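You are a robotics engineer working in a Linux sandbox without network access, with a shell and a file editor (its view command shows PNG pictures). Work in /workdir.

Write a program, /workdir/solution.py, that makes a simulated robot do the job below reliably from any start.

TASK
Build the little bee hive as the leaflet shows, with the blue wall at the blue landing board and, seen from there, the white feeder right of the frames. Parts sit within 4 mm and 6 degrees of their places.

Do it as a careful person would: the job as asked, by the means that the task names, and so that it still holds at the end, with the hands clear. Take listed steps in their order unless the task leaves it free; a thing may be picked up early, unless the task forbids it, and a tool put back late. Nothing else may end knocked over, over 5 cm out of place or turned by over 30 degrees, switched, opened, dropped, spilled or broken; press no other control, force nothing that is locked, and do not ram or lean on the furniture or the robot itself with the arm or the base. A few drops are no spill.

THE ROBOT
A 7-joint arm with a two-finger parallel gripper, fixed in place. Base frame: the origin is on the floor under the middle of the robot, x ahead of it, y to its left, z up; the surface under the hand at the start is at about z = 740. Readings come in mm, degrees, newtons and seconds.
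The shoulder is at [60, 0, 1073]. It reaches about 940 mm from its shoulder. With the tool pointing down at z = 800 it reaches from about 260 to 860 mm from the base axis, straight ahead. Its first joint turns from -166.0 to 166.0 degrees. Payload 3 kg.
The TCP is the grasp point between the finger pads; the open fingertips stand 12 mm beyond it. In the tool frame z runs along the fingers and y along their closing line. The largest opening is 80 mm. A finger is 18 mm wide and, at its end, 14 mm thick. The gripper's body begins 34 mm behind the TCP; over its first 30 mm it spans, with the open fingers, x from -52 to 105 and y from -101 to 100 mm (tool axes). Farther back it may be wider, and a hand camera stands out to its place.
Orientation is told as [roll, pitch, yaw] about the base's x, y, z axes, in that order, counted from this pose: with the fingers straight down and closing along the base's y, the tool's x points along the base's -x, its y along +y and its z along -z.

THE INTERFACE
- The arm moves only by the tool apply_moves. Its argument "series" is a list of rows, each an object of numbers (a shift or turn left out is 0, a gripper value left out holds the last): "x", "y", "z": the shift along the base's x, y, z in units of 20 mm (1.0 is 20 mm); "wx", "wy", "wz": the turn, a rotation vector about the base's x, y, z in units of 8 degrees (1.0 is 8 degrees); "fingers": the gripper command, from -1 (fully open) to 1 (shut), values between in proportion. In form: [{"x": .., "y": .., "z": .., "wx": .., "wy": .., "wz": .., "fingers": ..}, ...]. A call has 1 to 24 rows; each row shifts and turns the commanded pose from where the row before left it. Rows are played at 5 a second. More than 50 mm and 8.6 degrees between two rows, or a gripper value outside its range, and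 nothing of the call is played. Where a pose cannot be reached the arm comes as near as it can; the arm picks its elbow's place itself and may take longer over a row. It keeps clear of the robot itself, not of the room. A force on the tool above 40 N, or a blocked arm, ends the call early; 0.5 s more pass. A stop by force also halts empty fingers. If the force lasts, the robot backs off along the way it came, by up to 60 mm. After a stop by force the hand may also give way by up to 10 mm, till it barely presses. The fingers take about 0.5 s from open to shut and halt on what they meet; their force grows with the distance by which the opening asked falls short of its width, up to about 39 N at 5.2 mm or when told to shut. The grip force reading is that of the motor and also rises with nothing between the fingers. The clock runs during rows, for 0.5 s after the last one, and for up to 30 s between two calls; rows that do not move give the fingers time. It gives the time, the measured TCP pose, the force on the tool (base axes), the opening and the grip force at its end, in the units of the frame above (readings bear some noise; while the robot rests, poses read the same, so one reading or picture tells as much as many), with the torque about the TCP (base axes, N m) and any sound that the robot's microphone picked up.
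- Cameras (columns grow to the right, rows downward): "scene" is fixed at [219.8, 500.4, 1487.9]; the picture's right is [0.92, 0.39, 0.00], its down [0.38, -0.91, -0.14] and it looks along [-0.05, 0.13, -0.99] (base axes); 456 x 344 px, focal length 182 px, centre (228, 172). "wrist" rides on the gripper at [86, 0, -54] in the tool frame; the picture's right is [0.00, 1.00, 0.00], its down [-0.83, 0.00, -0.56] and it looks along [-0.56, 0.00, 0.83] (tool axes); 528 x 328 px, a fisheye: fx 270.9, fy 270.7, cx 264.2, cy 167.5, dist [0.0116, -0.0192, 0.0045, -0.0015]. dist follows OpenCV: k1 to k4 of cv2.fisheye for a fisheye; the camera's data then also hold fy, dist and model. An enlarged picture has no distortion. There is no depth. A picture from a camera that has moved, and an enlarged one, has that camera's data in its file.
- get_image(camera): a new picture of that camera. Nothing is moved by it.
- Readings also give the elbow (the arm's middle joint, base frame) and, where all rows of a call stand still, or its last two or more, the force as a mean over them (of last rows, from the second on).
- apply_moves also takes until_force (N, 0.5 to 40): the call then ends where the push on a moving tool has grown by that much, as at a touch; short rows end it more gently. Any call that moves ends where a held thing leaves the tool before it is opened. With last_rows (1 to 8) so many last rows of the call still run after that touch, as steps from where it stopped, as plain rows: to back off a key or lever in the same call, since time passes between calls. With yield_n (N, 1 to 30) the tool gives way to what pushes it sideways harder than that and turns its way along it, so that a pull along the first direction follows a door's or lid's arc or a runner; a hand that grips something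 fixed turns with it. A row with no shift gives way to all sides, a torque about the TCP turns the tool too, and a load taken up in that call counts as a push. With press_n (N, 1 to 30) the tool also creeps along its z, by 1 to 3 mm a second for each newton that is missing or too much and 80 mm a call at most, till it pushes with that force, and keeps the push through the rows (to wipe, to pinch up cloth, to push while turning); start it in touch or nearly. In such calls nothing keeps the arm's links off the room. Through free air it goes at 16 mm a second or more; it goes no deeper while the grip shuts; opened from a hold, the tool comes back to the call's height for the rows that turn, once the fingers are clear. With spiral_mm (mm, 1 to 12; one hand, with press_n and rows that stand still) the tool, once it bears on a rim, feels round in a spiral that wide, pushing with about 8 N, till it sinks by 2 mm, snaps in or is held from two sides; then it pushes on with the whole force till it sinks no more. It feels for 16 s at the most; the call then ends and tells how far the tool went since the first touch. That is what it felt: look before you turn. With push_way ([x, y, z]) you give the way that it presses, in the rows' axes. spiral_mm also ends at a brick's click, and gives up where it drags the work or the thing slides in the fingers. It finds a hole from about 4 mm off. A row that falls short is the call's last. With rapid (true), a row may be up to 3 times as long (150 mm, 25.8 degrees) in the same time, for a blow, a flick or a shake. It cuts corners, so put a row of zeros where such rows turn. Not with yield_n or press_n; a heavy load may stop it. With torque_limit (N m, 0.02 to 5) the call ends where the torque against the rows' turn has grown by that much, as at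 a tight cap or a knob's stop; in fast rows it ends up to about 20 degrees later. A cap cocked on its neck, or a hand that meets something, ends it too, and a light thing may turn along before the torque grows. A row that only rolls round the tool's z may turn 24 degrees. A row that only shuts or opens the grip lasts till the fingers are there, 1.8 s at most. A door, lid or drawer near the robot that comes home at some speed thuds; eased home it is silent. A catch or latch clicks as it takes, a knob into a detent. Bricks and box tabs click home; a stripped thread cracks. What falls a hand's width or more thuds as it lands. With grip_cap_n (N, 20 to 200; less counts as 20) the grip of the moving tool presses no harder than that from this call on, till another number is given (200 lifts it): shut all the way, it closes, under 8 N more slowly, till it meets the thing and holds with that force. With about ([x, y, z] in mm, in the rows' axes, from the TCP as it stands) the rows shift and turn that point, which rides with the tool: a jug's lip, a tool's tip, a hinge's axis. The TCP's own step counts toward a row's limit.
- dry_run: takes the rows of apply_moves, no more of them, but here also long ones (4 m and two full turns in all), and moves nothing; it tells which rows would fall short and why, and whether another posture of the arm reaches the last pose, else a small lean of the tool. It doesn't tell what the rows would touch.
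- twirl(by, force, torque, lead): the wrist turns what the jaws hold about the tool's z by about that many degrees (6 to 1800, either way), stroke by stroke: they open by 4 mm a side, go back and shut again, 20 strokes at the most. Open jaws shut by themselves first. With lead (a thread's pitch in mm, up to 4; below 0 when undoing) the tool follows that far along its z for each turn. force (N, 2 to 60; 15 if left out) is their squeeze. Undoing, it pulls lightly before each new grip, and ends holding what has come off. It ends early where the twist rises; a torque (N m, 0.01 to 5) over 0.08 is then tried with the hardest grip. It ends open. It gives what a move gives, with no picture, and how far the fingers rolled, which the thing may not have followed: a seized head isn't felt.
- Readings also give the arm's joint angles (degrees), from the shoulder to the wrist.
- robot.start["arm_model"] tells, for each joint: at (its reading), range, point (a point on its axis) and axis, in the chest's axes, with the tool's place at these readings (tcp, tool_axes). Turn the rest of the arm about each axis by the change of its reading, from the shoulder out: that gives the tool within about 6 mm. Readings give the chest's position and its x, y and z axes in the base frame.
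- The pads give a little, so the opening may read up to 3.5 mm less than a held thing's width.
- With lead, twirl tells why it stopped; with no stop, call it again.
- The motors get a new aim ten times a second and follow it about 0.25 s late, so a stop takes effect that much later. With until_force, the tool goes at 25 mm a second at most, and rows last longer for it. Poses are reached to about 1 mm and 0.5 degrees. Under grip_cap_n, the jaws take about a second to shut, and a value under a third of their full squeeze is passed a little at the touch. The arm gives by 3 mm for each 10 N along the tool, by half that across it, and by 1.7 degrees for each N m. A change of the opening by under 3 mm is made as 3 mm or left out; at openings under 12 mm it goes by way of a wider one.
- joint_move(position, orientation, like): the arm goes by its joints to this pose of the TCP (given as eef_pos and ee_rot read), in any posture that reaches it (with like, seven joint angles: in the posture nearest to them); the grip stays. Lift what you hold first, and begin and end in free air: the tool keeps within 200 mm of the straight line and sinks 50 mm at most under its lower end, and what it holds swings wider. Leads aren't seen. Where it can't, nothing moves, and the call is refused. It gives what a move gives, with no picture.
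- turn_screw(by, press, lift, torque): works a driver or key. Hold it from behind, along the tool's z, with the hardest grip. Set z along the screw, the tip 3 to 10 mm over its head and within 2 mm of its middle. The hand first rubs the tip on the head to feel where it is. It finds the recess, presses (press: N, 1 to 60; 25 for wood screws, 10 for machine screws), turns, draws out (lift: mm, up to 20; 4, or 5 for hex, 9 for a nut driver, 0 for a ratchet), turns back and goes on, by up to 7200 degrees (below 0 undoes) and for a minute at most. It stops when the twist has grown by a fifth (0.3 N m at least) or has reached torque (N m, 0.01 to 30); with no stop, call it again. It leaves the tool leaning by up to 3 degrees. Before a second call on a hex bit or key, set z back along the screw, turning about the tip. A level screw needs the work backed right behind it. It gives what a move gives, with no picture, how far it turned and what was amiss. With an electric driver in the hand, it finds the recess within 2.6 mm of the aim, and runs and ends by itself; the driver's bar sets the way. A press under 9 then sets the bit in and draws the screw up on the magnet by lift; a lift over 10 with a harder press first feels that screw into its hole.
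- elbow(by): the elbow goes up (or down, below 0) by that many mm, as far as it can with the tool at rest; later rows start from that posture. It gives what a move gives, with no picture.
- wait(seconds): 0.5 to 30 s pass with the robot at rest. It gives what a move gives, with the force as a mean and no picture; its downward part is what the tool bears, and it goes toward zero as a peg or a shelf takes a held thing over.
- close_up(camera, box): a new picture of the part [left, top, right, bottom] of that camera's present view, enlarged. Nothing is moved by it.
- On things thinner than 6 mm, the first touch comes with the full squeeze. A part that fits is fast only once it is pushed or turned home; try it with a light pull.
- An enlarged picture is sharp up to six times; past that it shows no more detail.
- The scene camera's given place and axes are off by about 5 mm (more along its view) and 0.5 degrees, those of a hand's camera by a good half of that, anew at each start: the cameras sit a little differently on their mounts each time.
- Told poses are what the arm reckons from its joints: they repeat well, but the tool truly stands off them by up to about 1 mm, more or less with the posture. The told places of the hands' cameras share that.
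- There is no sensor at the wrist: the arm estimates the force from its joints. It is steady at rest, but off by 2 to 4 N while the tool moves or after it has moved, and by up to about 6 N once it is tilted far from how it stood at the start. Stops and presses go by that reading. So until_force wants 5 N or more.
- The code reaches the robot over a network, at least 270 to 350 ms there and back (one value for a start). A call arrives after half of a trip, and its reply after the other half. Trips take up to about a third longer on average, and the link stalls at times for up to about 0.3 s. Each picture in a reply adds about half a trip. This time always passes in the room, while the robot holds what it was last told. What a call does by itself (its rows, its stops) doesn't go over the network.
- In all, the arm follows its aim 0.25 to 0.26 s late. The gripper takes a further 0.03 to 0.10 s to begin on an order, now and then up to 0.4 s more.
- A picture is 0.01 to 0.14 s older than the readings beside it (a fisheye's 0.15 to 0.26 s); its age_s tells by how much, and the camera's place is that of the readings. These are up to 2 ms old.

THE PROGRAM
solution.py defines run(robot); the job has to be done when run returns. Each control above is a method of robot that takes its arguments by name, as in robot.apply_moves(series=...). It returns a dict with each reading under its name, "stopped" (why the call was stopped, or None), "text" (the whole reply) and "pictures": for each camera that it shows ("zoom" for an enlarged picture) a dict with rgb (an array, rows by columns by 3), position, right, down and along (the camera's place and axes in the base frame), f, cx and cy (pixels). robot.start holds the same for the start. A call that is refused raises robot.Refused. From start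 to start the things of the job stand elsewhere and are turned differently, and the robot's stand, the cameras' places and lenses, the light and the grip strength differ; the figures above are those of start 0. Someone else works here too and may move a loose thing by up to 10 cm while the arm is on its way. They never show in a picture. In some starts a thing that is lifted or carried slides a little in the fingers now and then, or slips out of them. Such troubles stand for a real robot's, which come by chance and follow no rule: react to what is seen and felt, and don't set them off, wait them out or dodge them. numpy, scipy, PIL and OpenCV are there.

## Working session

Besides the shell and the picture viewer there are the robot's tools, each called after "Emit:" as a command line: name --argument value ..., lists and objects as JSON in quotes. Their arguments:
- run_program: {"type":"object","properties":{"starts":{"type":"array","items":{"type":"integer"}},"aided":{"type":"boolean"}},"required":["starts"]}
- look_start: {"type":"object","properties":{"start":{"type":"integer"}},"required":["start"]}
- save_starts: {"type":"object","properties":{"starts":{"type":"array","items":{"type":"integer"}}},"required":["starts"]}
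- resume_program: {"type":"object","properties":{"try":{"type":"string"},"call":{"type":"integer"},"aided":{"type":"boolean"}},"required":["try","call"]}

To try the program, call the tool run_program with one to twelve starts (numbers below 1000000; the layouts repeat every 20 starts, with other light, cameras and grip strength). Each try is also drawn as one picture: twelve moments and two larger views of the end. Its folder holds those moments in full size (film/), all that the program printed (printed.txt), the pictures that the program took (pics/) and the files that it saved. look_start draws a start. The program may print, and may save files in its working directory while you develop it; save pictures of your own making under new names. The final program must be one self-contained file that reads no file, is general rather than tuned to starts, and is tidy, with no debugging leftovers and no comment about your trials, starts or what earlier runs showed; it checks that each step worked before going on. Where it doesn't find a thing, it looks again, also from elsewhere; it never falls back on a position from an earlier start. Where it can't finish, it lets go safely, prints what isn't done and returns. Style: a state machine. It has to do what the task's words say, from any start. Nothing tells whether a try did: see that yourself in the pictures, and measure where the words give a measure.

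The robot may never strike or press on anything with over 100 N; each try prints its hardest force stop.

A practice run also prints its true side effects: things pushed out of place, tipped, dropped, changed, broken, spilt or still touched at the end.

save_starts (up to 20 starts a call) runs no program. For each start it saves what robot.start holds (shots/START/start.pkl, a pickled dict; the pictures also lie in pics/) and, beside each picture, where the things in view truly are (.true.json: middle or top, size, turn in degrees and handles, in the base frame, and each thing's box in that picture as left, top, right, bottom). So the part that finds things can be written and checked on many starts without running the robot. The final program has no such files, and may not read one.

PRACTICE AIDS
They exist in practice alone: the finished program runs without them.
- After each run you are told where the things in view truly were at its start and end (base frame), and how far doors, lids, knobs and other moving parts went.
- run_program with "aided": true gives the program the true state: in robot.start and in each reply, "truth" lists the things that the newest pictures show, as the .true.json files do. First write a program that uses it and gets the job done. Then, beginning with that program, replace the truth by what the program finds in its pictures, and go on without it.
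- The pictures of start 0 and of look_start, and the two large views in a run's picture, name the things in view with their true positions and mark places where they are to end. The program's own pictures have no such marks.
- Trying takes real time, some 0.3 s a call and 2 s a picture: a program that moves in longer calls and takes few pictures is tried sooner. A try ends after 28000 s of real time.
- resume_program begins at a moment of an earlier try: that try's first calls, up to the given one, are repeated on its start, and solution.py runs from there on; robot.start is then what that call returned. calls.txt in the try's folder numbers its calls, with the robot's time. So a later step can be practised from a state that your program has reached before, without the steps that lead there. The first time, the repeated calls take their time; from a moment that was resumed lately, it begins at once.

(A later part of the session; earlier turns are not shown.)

View /workdir/pics/m.png

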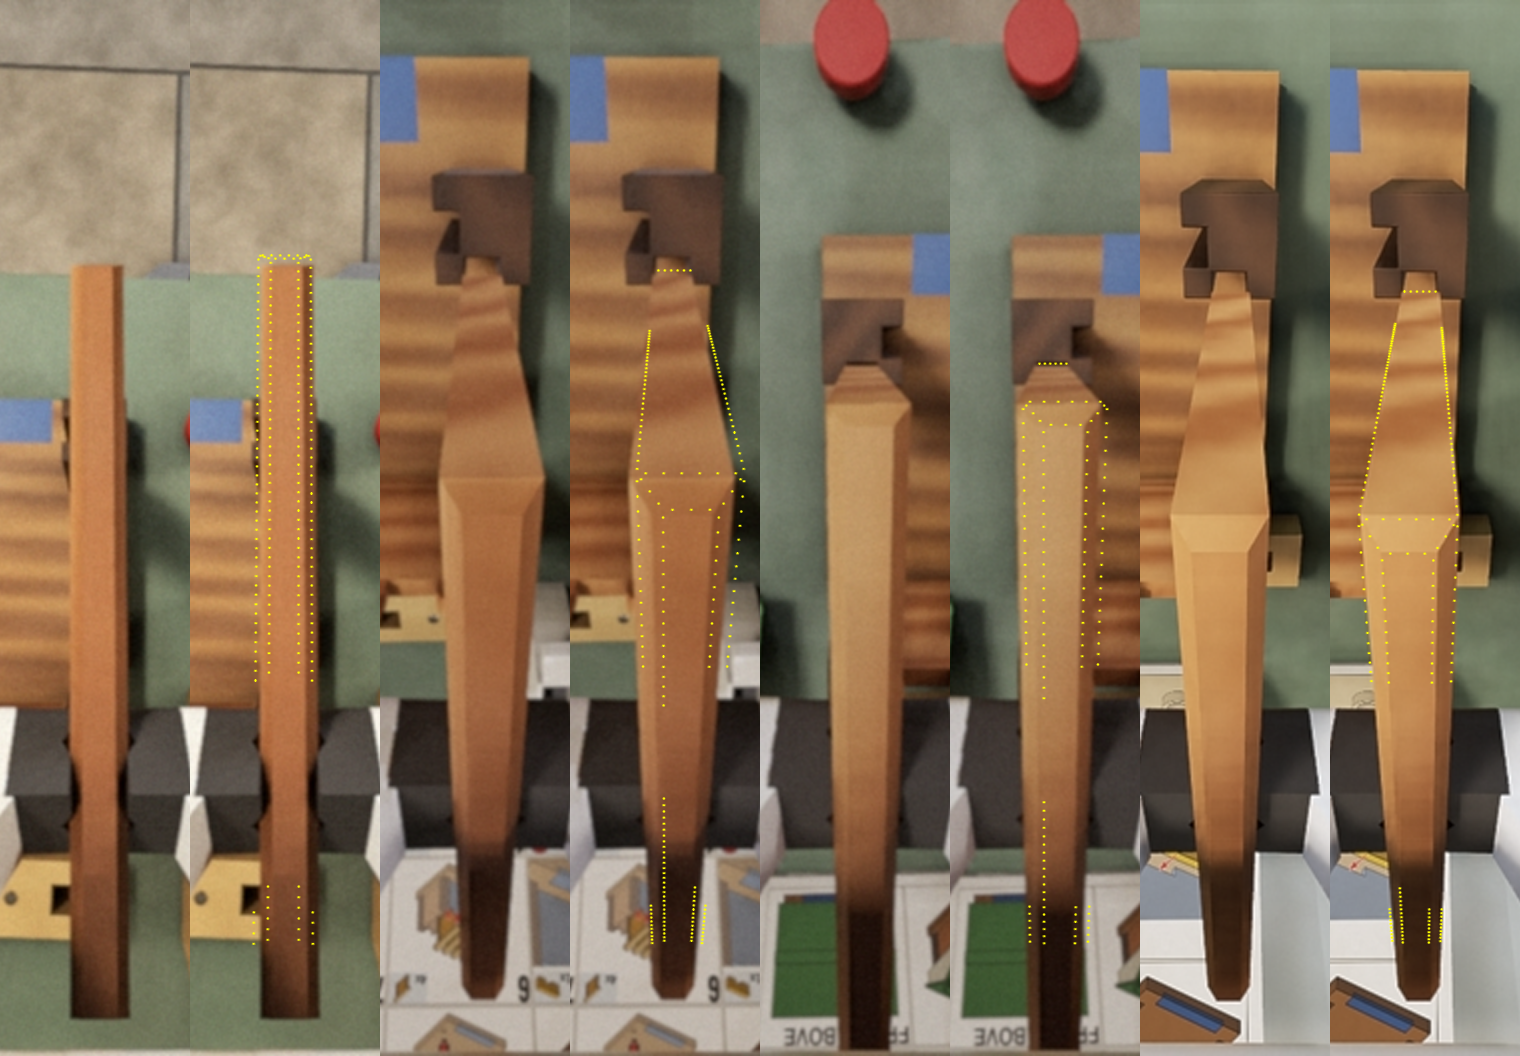

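```bash
cd /workdir && wc -l src/*.py && cat src/a_geo.py src/b_kit.py
```

```text
  163 src/a_geo.py
   86 src/b_kit.py
  219 src/c_vis.py
  112 src/d_arm.py
  120 src/e_move.py
  317 src/f_find.py
  193 src/g_plan.py
   93 src/h_bench.py
  547 src/i_build.py
 1850 total
"""Builds the little bee hive: posts, walls, entrance block, frames, feeder, crown board, plug, roof.

Lengths are in mm, angles in degrees, poses are 4 x 4 matrices in the robot's base frame.
"""
import copy
import itertools
from collections import namedtuple

import cv2
import numpy as np
from scipy.spatial import ConvexHull
from scipy.spatial.transform import Rotation

UP = np.array([0.0, 0.0, 1.0])


# ---------------------------------------------------------------- poses and solids

def pose(x=0.0, y=0.0, z=0.0, yaw=0.0, pitch=0.0, roll=0.0):
    (cz, cy, cx), (sz, sy, sx) = np.cos(np.radians([yaw, pitch, roll])), np.sin(np.radians([yaw, pitch, roll]))
    return np.array([[cz * cy, cz * sy * sx - sz * cx, cz * sy * cx + sz * sx, x],
                     [sz * cy, sz * sy * sx + cz * cx, sz * sy * cx - cz * sx, y],
                     [-sy, cy * sx, cy * cx, z],
                     [0.0, 0.0, 0.0, 1.0]])


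def inv(T):
    out = np.eye(4)
    out[:3, :3] = T[:3, :3].T
    out[:3, 3] = -T[:3, :3].T @ T[:3, 3]
    return out


def apply(T, points):
    return np.asarray(points, float) @ T[:3, :3].T + T[:3, 3]


def shifted(T, by):
    out = T.copy()
    out[:3, 3] += by
    return out


def unit(v):
    return v / np.maximum(np.linalg.norm(v, axis=-1, keepdims=True), 1e-9)


def wrap(angle, period=360.0):
    return (angle + period / 2) % period - period / 2


def yaw_of(T):
    return np.degrees(np.arctan2(T[1, 0], T[0, 0]))


def tilt_of(T):
    return np.degrees(np.arccos(np.clip(T[2, 2], -1, 1)))


def turn_between(A, B):
    """The rotation vector, in base axes, that turns pose A into pose B."""
    return Rotation.from_matrix(B[:3, :3] @ A[:3, :3].T).as_rotvec(degrees=True)


def box(x0, x1, y0, y1, z0, z1):
    return lattice((x0, x1), (y0, y1), (z0, z1))


def slab(half_x, half_y, z0, z1):
    return box(-half_x, half_x, -half_y, half_y, z0, z1)


def ring(radius, z, sides=32):
    a = np.arange(sides) * 2 * np.pi / sides
    return np.c_[radius * np.cos(a), radius * np.sin(a), np.full(sides, float(z))]


def lattice(xs, ys, zs):
    return np.array(list(itertools.product(xs, ys, zs)), float)


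def rectangle(x0, x1, y0, y1, z):
    return np.array([[x0, y0, z], [x1, y0, z], [x1, y1, z], [x0, y1, z]], float)


class Shape:
    """A union of convex solids, with points along its edges and along outlines marked on its top."""

    def __init__(self, solids, marks=(), step=2.5):
        self.solids, self.marks = solids, marks
        self.corners = np.vstack(solids)
        self.centre = (self.corners.min(0) + self.corners.max(0)) / 2
        self.radius = np.linalg.norm(self.corners - self.centre, axis=1).max()
        hulls = [ConvexHull(s) for s in solids]
        self.planes = [np.unique(h.equations.round(5), axis=0) for h in hulls]
        rows = []
        for hull in hulls:
            for i, j in np.ndindex(*hull.neighbors.shape):
                k = hull.neighbors[i, j]
                n1, n2 = hull.equations[i, :3], hull.equations[k, :3]
                if k > i and n1 @ n2 < 0.9999:
                    rows.append(self.sample(*hull.points[np.delete(hull.simplices[i], j)], n1, n2, step))
        rows = np.vstack(rows)
        p, n1, n2 = rows[:, :3], rows[:, 6:9], rows[:, 9:]
        cos = np.sum(n1 * n2, axis=1, keepdims=True)
        over_faces = p + 0.1 * n1 - 0.1 * unit(n2 - cos * n1), p + 0.1 * n2 - 0.1 * unit(n1 - cos * n2)
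        rows = rows[(self.distance(over_faces[0]) > 0) & (self.distance(over_faces[1]) > 0)]
        drawn = [self.sample(a, b, UP, UP, step) for m in marks for a, b in zip(m, np.roll(m, -1, axis=0))]
        rows = np.vstack([rows] + drawn)
        self.points, self.tangents, self.n1, self.n2 = np.split(rows, 4, axis=1)
        cos = np.sum(self.n1 * self.n2, axis=1)
        self.sharp = (cos < 0.9) | (cos > 0.9999)

    @staticmethod
    def sample(a, b, n1, n2, step):
        n = max(1, int(round(np.linalg.norm(b - a) / step)))
        along = a + np.outer((np.arange(n) + 0.5) / n, b - a)
        return np.hstack([along, np.tile(np.r_[unit(b - a), n1, n2], (n, 1))])

    def distance(self, points):
        """A lower bound of the distance from the shape, below 0 inside it."""
        return np.min([(points @ p[:, :3].T + p[:, 3]).max(1) for p in self.planes], axis=0)

    def outermost(self, points):
        """Which of the points lie on the shape's convex hull, or nearly."""
        planes = ConvexHull(self.corners).equations
        return (points @ planes[:, :3].T + planes[:, 3]).max(1) > -3.5

    def gap_to(self, points, enough):
        near = np.all((points > self.corners.min(0) - enough) & (points < self.corners.max(0) + enough), axis=1)
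        return self.distance(points[near]).min() if near.any() else enough

    def hides(self, eye, points):
        """Which points cannot be seen from the eye, all in the shape's own frame."""
        rays = points - eye
        limit = 1 - 0.3 / np.linalg.norm(rays, axis=1)
        hidden = np.zeros(len(points), bool)
        for p in self.planes:
            slope = rays @ p[:, :3].T
            slope[np.abs(slope) < 1e-9] = 1e-9
            at = -(p[:, :3] @ eye + p[:, 3] + 0.03) / slope
            enter = np.where(slope < 0, at, 0).max(1)
            leave = np.where(slope > 0, at, np.inf).min(1)
            hidden |= (enter < leave) & (enter < limit)
        return hidden


def merged(things):
    """One shape out of a list of (shape, pose)."""
    return Shape([apply(T, s) for shape, T in things for s in shape.solids],
                 [apply(T, m) for shape, T in things for m in shape.marks])


def heights(things):
    """The lowest and the highest z of a list of (shape, pose)."""
    z = np.concatenate([apply(T, shape.corners)[:, 2] for shape, T in things])
    return z.min(), z.max()


def between(A, B, share):
    T = shifted(A, share * (B[:3, 3] - A[:3, 3]))
    T[:3, :3] = Rotation.from_rotvec(share * turn_between(A, B), degrees=True).as_matrix() @ A[:3, :3]
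    return T


# ---------------------------------------------------------------- the kit and the hand

TABLE = 740.0
PIXEL_CENTRE = 0.5
BOARD = 24.0                          # thickness of the floor board and of the low racks
WALL_HEIGHT = 105.0
FRONT, BACK, SIDE = -51.0, 81.0, 100.0   # lines of the posts on the floor board; the landing board is at -y
MIDDLE = (FRONT + BACK) / 2
NOTCHES = (-72.0, -36.0, 0.0, 36.0, 72.0)
RIM = BOARD + WALL_HEIGHT
LUG = 11.4                            # thickness of the lugs of frames and feeder
CROWN_TOP = 22.0
PLUG_STEM, PLUG_TOP = 16.0, 30.0
RIDGE = 89.0
ROOF_SEAT = RIM - 10


def prism(outline, half, axis):
    """A convex outline, drawn out by half to both sides along x (axis 0) or y (axis 1)."""
    return np.array([np.insert(np.array(p, float), axis, side) for p in outline for side in (-half, half)])


def notched_wall(entrance):
    def tooth(a, b):
        top = a + 2.4 * (a > -93), b - 2.4 * (b < 93)
        return prism([(a, 93), (b, 93), (a, 100), (b, 100), (top[0], WALL_HEIGHT), (top[1], WALL_HEIGHT)], 4.5, 1)

    ends = [-93.4] + [x + side for x in NOTCHES for side in (-10.3, 10.3)] + [93.4]
    feet = [box(-93.4, -23.5, -4.5, 4.5, 0, 13), box(23.5, 93.4, -4.5, 4.5, 0, 13)] if entrance else []
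    return Shape([slab(93.4, 4.5, 13 * entrance, 93), *feet, *(tooth(a, b) for a, b in zip(ends[::2], ends[1::2]))])


def tongue(side):
    return np.vstack([box(7 * side, 23 * side, 0, 8, 0, 12), box(7 * side, 20.8 * side, 8, 11, 0, 9.8)])


FLOOR = Shape([slab(118, 99, 0, BOARD)],
              [rectangle(x - 7, x + 7, y - 7, y + 7, BOARD) for x in (-SIDE, SIDE) for y in (FRONT, BACK)]
              + [rectangle(-75, 75, -99, -73, BOARD)])
POST = Shape([box(-6, 13, -6, 13, 0, 105), box(-13, -5, -13, -5, 0, 105), box(-13, -6, 5, 13, 0, 105),
              box(5, 13, -13, -6, 0, 105), np.vstack([slab(6.6, 6.6, -15, 0), slab(4, 4, -18, -15)])], step=1.5)
END_WALL = Shape([np.vstack([slab(59.5, 4.5, 2.4, WALL_HEIGHT - 2.4), slab(57.4, 2.3, 0, WALL_HEIGHT)])], step=1.5)
BACK_WALL = notched_wall(False)
BLUE_WALL = notched_wall(True)
BLOCK = Shape([box(-28, 28, -12, 0, 7, 24), box(-28, -7, -12, 0, 0, 7), box(7, 28, -12, 0, 0, 7),
               tongue(-1), tongue(1)], step=1.0)
FRAME = Shape([slab(76, 10, -LUG, 0), slab(55, 7, -92, -LUG)], step=1.5)
FEEDER = Shape([slab(55, 13, -87.5, 0), slab(76, 10, -LUG, 0)], [rectangle(-52.5, 52.5, -10, 10, 0)], step=1.5)
CROWN = Shape([slab(113, 79, 0, 6.7), np.vstack([ring(21, 6.7), ring(21, CROWN_TOP)])], [ring(14, CROWN_TOP)])
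PLUG = Shape([np.vstack([ring(16, PLUG_STEM), ring(16, PLUG_TOP - 1), ring(15, PLUG_TOP)]),
              np.vstack([ring(11.5, 0), ring(11.5, PLUG_STEM)])], step=1.0)
ROOF = Shape([prism([(0, 68), (0, 75), (side * 98, 29), (side * 98, 35.5)], 130, 0) for side in (-1, 1)]
             + [slab(130, 11, 68, RIDGE), prism([(-88, 0), (88, 0), (-88, 33), (88, 33), (0, 68)], 122.5, 0)])
TABLE_TOP = Shape([slab(2000, 2000, -50, 0)], step=2000), pose(z=TABLE)

# The hand's frame has its origin at the TCP, z back along the fingers, y along their closing line
# and x away from the camera, so that its roll, pitch and yaw are those of the readings.
HAND = Shape([np.vstack([slab(17, 100, 36, 36), slab(22, 104, 48, 48), slab(32, 104, 112, 112)]),
              box(28, 52, -18, 18, 52, 92),
              prism([(-98, 50), (-112, 69), (-92, 86), (-77, 66)], 14, 1),
              prism([(-82, 70), (-90, 82), (-28, 112), (-28, 98)], 7, 1),
              np.vstack([ring(46, 105, 8), ring(85, 125, 8), ring(85, 165, 8)])], step=8.0)
FINGER = Shape([box(-9, 9, 0, 14, -12, 11),
                np.vstack([box(-9, 9, 5, 14, 9, 9), box(-10.5, 10.5, 14, 27, 30, 40)])], step=3.0)


def fingers(hand, gap):
    return [(FINGER, hand @ pose(yaw=side) @ pose(y=gap / 2)) for side in (0, 180)]


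def outfit(hand, gap, load=()):
    """The hand, its fingers and its load, which is a list of (shape, pose in the hand)."""
    return [(HAND, hand), *fingers(hand, gap), *((shape, hand @ T) for shape, T in load)]


def clearance(group, others, enough=40.0):
    """The least distance between two lists of (shape, pose), or enough if it is more."""
    least = enough
    for a, A in group:
        for b, B in others:
            T = inv(B) @ A
            if np.linalg.norm(apply(T, a.centre) - b.centre) - a.radius - b.radius < least:
                least = min(least, b.gap_to(apply(T, a.points), least), a.gap_to(apply(inv(T), b.points), least))
    return least
```

```bash
cd /workdir && cat src/c_vis.py
```

```text
# ---------------------------------------------------------------- pictures and edge fitting

SHADE_AND_HUE = np.array([[1 / 3, 1 / 3, 1 / 3], [1.2, -1.2, 0.0], [0.4, 0.4, -0.8]])


class View:
    """One enlarged picture with its camera. `mount` is the correction of the camera's told place."""

    def __init__(self, picture, mount=np.eye(4)):
        self.rgb = picture["rgb"]
        self.height, self.width = self.rgb.shape[:2]
        self.told = np.eye(4)
        axes = np.array([picture["right"], picture["down"], picture["along"]], float).T
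        self.told[:3, :3] = Rotation.from_matrix(axes).as_matrix()
        self.told[:3, 3] = picture["position"]
        self.f = float(picture["f"])
        self.c = np.array([picture["cx"], picture["cy"]], float) - PIXEL_CENTRE
        self.remount(mount)
        self.hand = None
        self.clear = np.ones((self.height, self.width), np.uint8)
        self.slopes, self.masks = {}, {}

    def remount(self, mount):
        self.T = self.told @ mount
        self.eye = self.T[:3, 3]

    def ride(self, hand, gap):
        """Notes the hand that carried the camera, and what it covers of the picture."""
        self.hand = hand
        self.clear[max(0, int(self.c[1] + 0.78 * self.f)):] = 0
        for shape, T in fingers(hand, gap):
            for solid in shape.solids:
                cv2.fillConvexPoly(self.clear, cv2.convexHull(self.project(apply(T, solid)).astype(np.int32)), 0)
        self.clear = cv2.erode(self.clear, None, iterations=int(self.f / 40))

    def in_hand(self):
        """The same picture, with its camera placed in the hand's frame."""
        view = copy.copy(self)
        view.T = inv(self.hand) @ self.T
        view.eye = view.T[:3, 3]
        return view

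    def project(self, points):
        p = (points - self.eye) @ self.T[:3, :3]
        return p[..., :2] / np.maximum(p[..., 2:], 1.0) * self.f + self.c

    def pick(self, layer, uv):
        """The layer's values at these pixels, 0 at the picture's border and beyond it."""
        inside = ((uv >= 3) & (uv <= np.array([self.width, self.height]) - 4)).all(-1)
        at = (uv * inside[..., None] + 0.5).astype(int)
        return (layer[at[..., 1], at[..., 0]] > 0) & inside

    def inside(self, uv):
        return self.pick(self.clear, uv)

    def coloured(self, colour, uv):
        if colour not in self.masks:
            hsv = cv2.cvtColor(cv2.GaussianBlur(self.rgb.astype(np.float32) / 255, (0, 0), 0.8), cv2.COLOR_RGB2HSV)
            hsv[..., 0] = (hsv[..., 0] + 30) % 360 - 30
            self.masks[colour] = cv2.inRange(hsv, colour[::2], colour[1::2]) & (self.clear * 255)
        return self.pick(self.masks[colour], uv)

    def scale(self, points):
        """Pixels per mm at these points."""
        return self.f / np.maximum((points - self.eye) @ self.T[:3, 2], 1.0)

    def unhidden(self, points, things=()):
        free = np.ones(len(points), bool)
        for shape, T in things:
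            back = inv(T)
            eye, local = apply(back, self.eye), apply(back, points)
            rays = unit(local - eye)
            near = free & (np.linalg.norm(np.cross(rays, shape.centre - eye), axis=1) < shape.radius)
            if near.any():
                free[near] = ~shape.hides(eye, local[near])
        return free

    def slope(self, blur):
        """The picture's structure tensor (xx, xy, yy), in which hue counts for more than shade."""
        if blur not in self.slopes:
            picture = self.rgb.astype(np.float32) + 25
            sharp, level = (cv2.GaussianBlur(picture, (0, 0), sigma) for sigma in (blur, 2 * blur + 2))
            gx, gy = (cv2.transform(cv2.Scharr(sharp, -1, dx, 1 - dx, scale=1 / 32) / level, SHADE_AND_HUE)
                      for dx in (1, 0))
            tensor = np.dstack([(gx * gx).sum(2), (gx * gy).sum(2), (gy * gy).sum(2)])
            self.slopes[blur] = tensor * (2 * np.pi * (blur ** 2 + 0.8))
        return self.slopes[blur]

    def contrast(self, uv, normals, blur):
        """The height of the step across edges with these normals, at pixels uv (edges x tries x 2)."""
        t = cv2.remap(self.slope(blur), uv.astype(np.float32), None, cv2.INTER_LINEAR)
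        nx, ny = normals[..., 0], normals[..., 1]
        across = t[..., 0] * nx * nx + 2 * t[..., 1] * nx * ny + t[..., 2] * ny * ny
        return np.sqrt(np.maximum(across - 1.5 * (t[..., 0] + t[..., 2] - across), 0))

    def edges(self, shape, T, things=(), most=500):
        """The shape's edge points that show clearly at pose T: indices, pixels and normals."""
        points = apply(T, shape.points)
        to_eye = unit(apply(inv(T), self.eye) - shape.points)
        f1, f2 = np.sum(shape.n1 * to_eye, axis=1), np.sum(shape.n2 * to_eye, axis=1)
        uv = self.project(points)
        side_on = np.abs(np.sum(shape.tangents * to_eye, axis=1)) < 0.97
        i = np.flatnonzero((np.maximum(f1, f2) > 0.02) & (shape.sharp | (f1 * f2 < 0)) & side_on & self.inside(uv))
        i = i[::len(i) // (2 * most) + 1]
        i = i[self.unhidden(points[i], [(shape, T), *things])]
        i = i[::len(i) // most + 1]
        along = unit(self.project(points[i] + 0.1 * shape.tangents[i] @ T[:3, :3].T) - uv[i])
        return i, uv[i], along[:, ::-1] * [1, -1]

    def profile(self, uv, normals, steps):
        """The contrast across edges, at so many pixels along their normals."""
        along = normals[:, None, ::-1] * [1, -1]
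        tries = uv[:, None] + steps[..., None] * normals[:, None]
        return np.mean([self.contrast(tries + k * along, normals[:, None], 0.8) for k in (-1.5, 0, 1.5)], axis=0)

    def confirm(self, shape, T, things=()):
        """The number of the shape's edge points in view, and how many of them show, in all directions, 0 to 1."""
        i, uv, normals = self.edges(shape, T, things, most=300)
        if len(i) < 8:
            return 0, 1.0
        slack = np.clip(0.7 * self.scale(apply(T, shape.points[i])), 1.2, 5)
        profile = self.profile(uv, normals, np.outer(slack, np.arange(-7, 8) / 3))
        left, mid, right = profile[:, 3:10], profile[:, 4:11], profile[:, 5:12]
        found = np.max(mid * ((mid > left) & (mid >= right)), axis=1) > np.maximum(0.07, profile.max(1) / 4)
        shares = np.linalg.solve(normals.T @ normals + 2 * np.eye(2), normals[found].T @ normals[found])
        return len(i), found.mean() ** 0.85 * max(np.linalg.eigvals(shares).real.min(), 0) ** 0.15

    def snap(self, uv, normals, reach):
        """For each edge point, the way along its normal to the likeliest edge, and that edge's contrast."""
        steps = np.arange(-reach - 1, reach + 1.01, 0.5)
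        profile = self.profile(uv, normals, steps)
        left, mid, right = profile[:, :-2], profile[:, 1:-1], profile[:, 2:]
        worth = np.where((mid > left) & (mid >= right), np.sqrt(mid), 0) * np.exp(-1.5 * (steps[1:-1] / reach) ** 2)
        best = np.arange(len(uv)), worth.argmax(1)
        around = np.clip(best[1][:, None] + np.arange(-1, 4), 0, len(steps) - 1)
        height = np.take_along_axis(profile, around, 1)
        height = np.maximum(height - height[:, [0, -1]].max(1, keepdims=True), 0) + 1e-9
        way = np.sum(height * steps[around], axis=1) / height.sum(1)
        return way, np.where(worth[best] > 0, mid[best], 0)


def leverage(normals):
    """Weights of edge points, 1 in all, by which edges of a rare direction count as much as the others."""
    weights = np.sum(normals @ np.linalg.inv(normals.T @ normals + 2 * np.eye(2)) * normals, axis=1)
    return weights / weights.sum()


def adjust(layout, spread, reaches=(6, 4, 3, 2, 2), things=(), start=None):
    """Fits unknowns to picture edges. layout(x) lists (view, shape, pose); spread is each unknown's prior.

    Returns the unknowns, the share of the edge points that were found, and the unknowns' standard errors.
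    """
    spread = np.asarray(spread, float)
    x = np.zeros(len(spread)) if start is None else np.array(start, float)
    share, errors = 0.0, spread
    for reach in reaches:
        seen, ways, contrasts = [], [], []
        for view, shape, T in layout(x):
            i, uv, normals = view.edges(shape, T, things)
            seen.append((i, uv, normals))
            if len(i):
                way, contrast = view.snap(uv, normals, reach)
                ways.append(way)
                contrasts.append(contrast)
        if sum(map(len, ways)) < 8:
            return x, 0.0, spread
        way, contrast = np.concatenate(ways), np.concatenate(contrasts)

        def moved(y):
            return np.concatenate([np.sum((view.project(apply(T, shape.points[i])) - uv) * normals, axis=1)
                                   for (view, shape, T), (i, uv, normals) in zip(layout(y), seen)])

        J = np.stack([moved(x + 0.01 * e) / 0.01 for e in np.eye(len(x))], axis=1)
        trust = np.clip((contrast - 0.04) / 0.2, 0, 1)
        step = np.zeros(len(x))
        for tolerance in (reach / 2, reach / 3, reach / 4, reach / 4):
            weight = trust / (1 + ((way - J @ step) / tolerance) ** 2) ** 2
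            normal = J.T @ (J * weight[:, None]) + np.diag(spread ** -2.0)
            step = np.linalg.solve(normal, J.T @ (weight * way) - x / spread ** 2)
        x = x + step
        share = leverage(np.vstack([normals for _, _, normals in seen])) @ (
            (np.abs(way - J @ step) < 1.5) & (contrast > 0.07))
        errors = np.sqrt(np.diag(np.linalg.inv(normal)))
    layout(x)
    return x, share, errors


def sweep(views, shape, poses, shifts, step, things=(), keep=1):
    """Tries the shape at each of the poses under each of the shifts, which lie step apart. Returns the best."""
    found = []
    for T in poses:
        score = np.zeros(len(shifts))
        for view in views:
            i, _, normals = view.edges(shape, T, things, most=160)
            if len(i) >= 8:
                points = apply(T, shape.points[i])
                blur = float(np.clip(round(0.5 * step * np.median(view.scale(points))), 1, 6))
                uv = view.project(points[:, None] + shifts)
                score += leverage(normals) @ np.sqrt(np.minimum(view.contrast(uv, normals[:, None], blur), 0.4))
        found += [(score[k], shifted(T, shifts[k])) for k in np.argsort(-score)[:30]]
    best = []
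    for _, T in sorted(found, key=lambda f: -f[0]):
        if len(best) < keep and all(separation(shape, T, U) > 3 * step for U in best):
            best.append(T)
    return best


def support(views, shape, T, things=()):
    """How well the pictures together show the shape's edges at pose T, 0 to 1."""
    counts, shares = np.array([view.confirm(shape, T, things) for view in views]).T
    weights = np.minimum(counts, 100)
    return np.prod((shares + 0.01) ** (weights / max(weights.sum(), 1))) * weights.sum() / (weights.sum() + 5)


def separation(shape, A, B):
    """How far the shape's corners move from pose A to pose B, at the most."""
    return np.linalg.norm(apply(A, shape.corners) - apply(B, shape.corners), axis=1).max()
```

```bash
cd /workdir && cat src/d_arm.py src/e_move.py
```

```text
# ---------------------------------------------------------------- the arm's joints

def spin(axis, angles):
    """Rotation matrices about one axis."""
    return Rotation.from_rotvec(np.multiply.outer(angles, axis), degrees=True).as_matrix()


def turned(R, v):
    return np.einsum("...ij,...j->...i", R, v)


def swing(axis, a, b):
    """The angles about the axis that turn the vectors a towards the vectors b."""
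    return np.degrees(np.arctan2(np.cross(a, b) @ axis, np.sum(a * b, axis=-1) - (a @ axis) * (b @ axis)))


def double_swing(outer, inner, a, b, side):
    """The angles about two square axes that turn a into b, and where that can be done."""
    rest = np.sum(b * b, axis=-1) - (b @ outer) ** 2 - (a @ inner) ** 2
    between = (np.multiply.outer(b @ outer, outer) + np.multiply.outer(a @ inner, inner)
               + np.multiply.outer(side * np.sqrt(np.maximum(rest, 0)), np.cross(outer, inner)))
    return swing(outer, between, b), swing(inner, a, between), rest >= 0


class Kinematics:
    """The arm's seven joints in closed form, from the model that the robot gives at the start."""

    def __init__(self, start):
        model, chest = start["arm_model"], np.array(start["chest position"], float)
        self.zero = np.array(model["at"], float)
        self.low, self.high = np.array(model["range"], float).T
        self.points = np.array(model["point"]) + chest
        self.axes = unit(np.array(model["axis"], float))
        self.hand = np.eye(4)
        self.hand[:3, :3] = Rotation.from_matrix(np.array(model["tool_axes"]).T * [-1, 1, -1]).as_matrix()
        self.hand[:3, 3] = model["tcp"] + chest
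        self.shoulder, self.elbow, self.wrist = self.points[[0, 3, 4]]

    def forward(self, q):
        """The hand's pose, and a point on each joint's axis."""
        T, points = np.eye(4), []
        for point, axis, angle in zip(self.points, self.axes, q - self.zero):
            points.append(apply(T, point))
            T[:3, :3] = T[:3, :3] @ spin(axis, angle)
            T[:3, 3] = points[-1] - T[:3, :3] @ point
        return T @ self.hand, np.array(points)

    def solutions(self, hand):
        """Rows of joint angles that give this pose of the hand, for all angles of the last joint."""
        a = self.axes
        last, wrist_side, shoulder_side = (g.ravel() for g in np.meshgrid(
            np.arange(self.low[6], self.high[6], 2.0) - self.zero[6], (-1, 1), (-1, 1)))
        G = hand @ inv(self.hand)
        R = G[:3, :3] @ spin(a[6], -last)
        reach = self.shoulder - apply(G, self.points[6]) - turned(R, self.wrist - self.points[6])
        upper, fore = self.shoulder - self.elbow, self.wrist - self.elbow
        cos = (upper @ upper + fore @ fore - np.sum(reach ** 2, axis=1)) / 2 / np.sqrt((upper @ upper) * (fore @ fore))
        opening = swing(a[3], fore, upper)
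        bend = opening - np.sign(opening) * np.degrees(np.arccos(np.clip(cos, -1, 1)))
        t6, t5, wrist_ok = double_swing(a[5], a[4], turned(spin(a[3], -bend), upper) - fore,
                                        turned(R.transpose(0, 2, 1), reach), wrist_side)
        R = R @ spin(a[5], t6) @ spin(a[4], t5) @ spin(a[3], -bend)
        t1, t2, shoulder_ok = double_swing(a[0], a[1], np.tile(a[2], (len(R), 1)), R @ a[2], shoulder_side)
        t3 = swing(a[2], a[3], turned(spin(a[1], -t2) @ spin(a[0], -t1) @ R, a[3]))
        middle = (self.low + self.high) / 2
        q = wrap(np.c_[t1, t2, t3, bend, -t5, -t6, last] + self.zero - middle) + middle
        return q[(np.abs(cos) < 1) & wrist_ok & shoulder_ok & np.all((q > self.low + 2) & (q < self.high - 2), axis=1)]

    def cost(self, q):
        """Small for an upright elbow, a plain wrist and joints far from the ends of their ranges."""
        zone = np.array([25, 25, 25, 14, 25, 25, 20])
        low = self.low + [0, 0, 0, 24, 0, 0, 0]    # the elbow is straight before its range ends
        strain = np.maximum(1 - np.minimum(self.high - q, q - low) / zone, 0)
        return 4 * np.sum(strain ** 2, axis=-1) + (q[..., 2] / 70) ** 2 + (q[..., 4] / 110) ** 2

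    def follow(self, path):
        """The easiest way through a list of hand poses: its cost and the joint angles at each pose."""
        costs, chains = None, None
        for T in path:
            q = self.solutions(T)
            if len(q) == 0:
                return np.inf, None
            if chains is None:
                costs, chains = self.cost(q), q[:, None]
                continue
            jump = np.abs(q[:, None] - chains[None, :, -1]).max(2)
            total = np.maximum(costs, self.cost(q)[:, None]) + (jump / 60) ** 4
            costs, chains = total.min(1), np.concatenate([chains[total.argmin(1)], q[:, None]], axis=1)
        return costs.min(), chains[costs.argmin()]

    def legs(self, start, end, corners, splits=3):
        """Postures that lead from start to end so that the hand, with these corners, neither sinks nor swings wide."""
        def lows(q):
            T = self.forward(q)[0]
            return np.array([T[2, 3], apply(T, corners)[:, 2].min()])

        way, level = np.linspace(start, end, 9), np.minimum(lows(start), lows(end))
        places = np.array([self.forward(q)[0][:3, 3] for q in way])
        swerve = np.linalg.norm(places - np.linspace(places[0], places[-1], 9), axis=1).max()
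        if not splits or (swerve < 180 and all((level - lows(q)).max() < 35 for q in way)):
            return [end]
        middle = way[4]
        for _ in range(4):
            lever = np.array([lows(middle + step)[0] for step in np.eye(7)]) - lows(middle)[0]
            lack = max((level - lows(middle)).max(), 0)
            middle = np.clip(middle + lever * lack / (lever @ lever), self.low + 5, self.high - 5)
        return self.legs(start, middle, corners, splits - 1) + self.legs(middle, end, corners, splits - 1)

    def azimuth(self, point):
        return np.degrees(np.arctan2(point[1] - self.shoulder[1], point[0] - self.shoulder[0]))


# ---------------------------------------------------------------- moving and looking

class Trouble(Exception):
    """A step did not work."""


class Arm:
    """The robot's controls, in terms of poses of the hand."""

    def __init__(self, robot):
        self.robot = robot
        self.reading = robot.start
        self.kinematics = Kinematics(robot.start)
        self.lens = robot.start["pictures"]["wrist"]
        self.camera = inv(self.hand) @ View(self.lens).told
        self.mount = np.eye(4)
        self.opening = self.gap

    @property
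    def hand(self):
        return pose(*self.reading["eef_pos"], *self.reading["ee_rot"][::-1])

    @property
    def joints(self):
        return np.array(self.reading["joint angles"], float)

    @property
    def gap(self):
        return float(self.reading["finger_gap"])

    @staticmethod
    def rows(start, end, stride, twist):
        shift, turn = end[:3, 3] - start[:3, 3], turn_between(start, end)
        count = max(1, int(np.ceil(max(np.linalg.norm(shift) / stride, np.linalg.norm(turn) / twist))))
        row = np.r_[shift / 20, turn / 8] / count
        return [dict(zip(("x", "y", "z", "wx", "wy", "wz"), map(float, row)))] * count

    def play(self, rows, **options):
        """Plays the rows and tells whether they were stopped."""
        for first in range(0, len(rows), 24):
            self.reading = self.robot.apply_moves(series=rows[first:first + 24], **options)
            if self.reading["stopped"]:
                return True
        return False

    def glide(self, target, stride=35.0, **options):
        """Goes straight to the target, by stride mm a row, and tells whether something stopped it."""
        return self.play(self.rows(self.hand, target, stride, 7.0), **options)

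    def follow(self, path, stride=35.0):
        """Goes through free air along a list of poses."""
        rows = [row for a, b in zip([self.hand] + path, path) for row in self.rows(a, b, stride, 7.0)]
        if self.play(rows + [{"x": 0.0}]):
            raise Trouble(f"the arm was stopped: {self.reading['stopped']}")
        if self.off(path[-1])[0] > 12:
            raise Trouble("the arm fell short")

    def off(self, target):
        return np.linalg.norm(target[:3, 3] - self.hand[:3, 3]), np.linalg.norm(turn_between(self.hand, target))

    def settle(self, target):
        """Takes out what the arm stands off a target in free air."""
        for _ in range(3):
            shift, turn = self.off(target)
            if shift < 0.35 and turn < 0.2:
                break
            self.play(self.rows(self.hand, target, 20.0, 5.0) + [{"x": 0.0}])

    def can_follow(self, path):
        rows = [row for a, b in zip([self.hand] + path, path) for row in self.rows(a, b, 60.0, 60.0)]
        return "fall short" not in self.robot.dry_run(series=rows[:24])["text"]

    def jump(self, target, like):
        """Goes by the joints to the target, and tells whether the robot did so."""
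        angles = Rotation.from_matrix(target[:3, :3]).as_euler("xyz", degrees=True)
        try:
            self.reading = self.robot.joint_move(position=target[:3, 3].tolist(), orientation=angles.tolist(),
                                                 like=like.tolist())
        except self.robot.Refused as refusal:
            note("refused", str(refusal), self.hand[:3, 3], self.joints, target[:3, 3], angles, like)
            return False
        if self.reading["stopped"]:
            raise Trouble(f"the arm was stopped: {self.reading['stopped']}")
        return self.off(target)[0] < 10

    def cross(self, target, like, load):
        """Goes through free air to a far target, by the joints or else straight, and tells whether it got there."""
        corners = np.vstack([apply(T, shape.corners) for shape, T in outfit(np.eye(4), self.gap, load)])
        for q in self.kinematics.legs(self.joints, like, corners)[:-1]:
            note("leg", q)
            self.jump(self.kinematics.forward(q)[0], q)
        if not (self.jump(target, like) or self.jump(target, self.joints)) and self.can_follow([target]):
            self.follow([target])
        return self.off(target)[0] < 12

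    def open_to(self, opening):
        self.opening = float(np.clip(opening, 0, 80))
        self.play([{"fingers": 1 - self.opening / 40}])

    def viewpoint(self, point, distance, yaw, pitch):
        """The pose of the hand from which its camera looks straight at the point."""
        T = pose(yaw=yaw, pitch=pitch)
        return shifted(T, point - apply(T @ self.camera, distance * UP))

    def shoot(self, points=None):
        """A picture of the hand's camera: a wide one, or one that just takes in the points."""
        middle, size = np.array([self.lens["cx"], self.lens["cy"]]), np.array(self.lens["rgb"].shape[1::-1])
        low, high = middle - self.lens["f"] * np.array([[0.72, 0.44], [-0.72, -0.44]])
        if points is not None:
            p = apply(inv(self.hand @ self.camera), points)
            angle = np.arctan2(np.linalg.norm(p[:, :2], axis=1, keepdims=True), p[:, 2:])
            uv = middle + unit(p[:, :2]) * angle * self.lens["f"]
            low = np.clip(uv.min(0) - 15, 0, size - 90)
            high = np.clip(uv.max(0) + 15, low + 90, size)
        picture = self.robot.close_up(camera="wrist", box=[*map(int, low), *map(int, high)])["pictures"]["zoom"]
        view = View(picture, self.mount)
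        view.ride(view.told @ inv(self.camera), self.gap)
        return view
```

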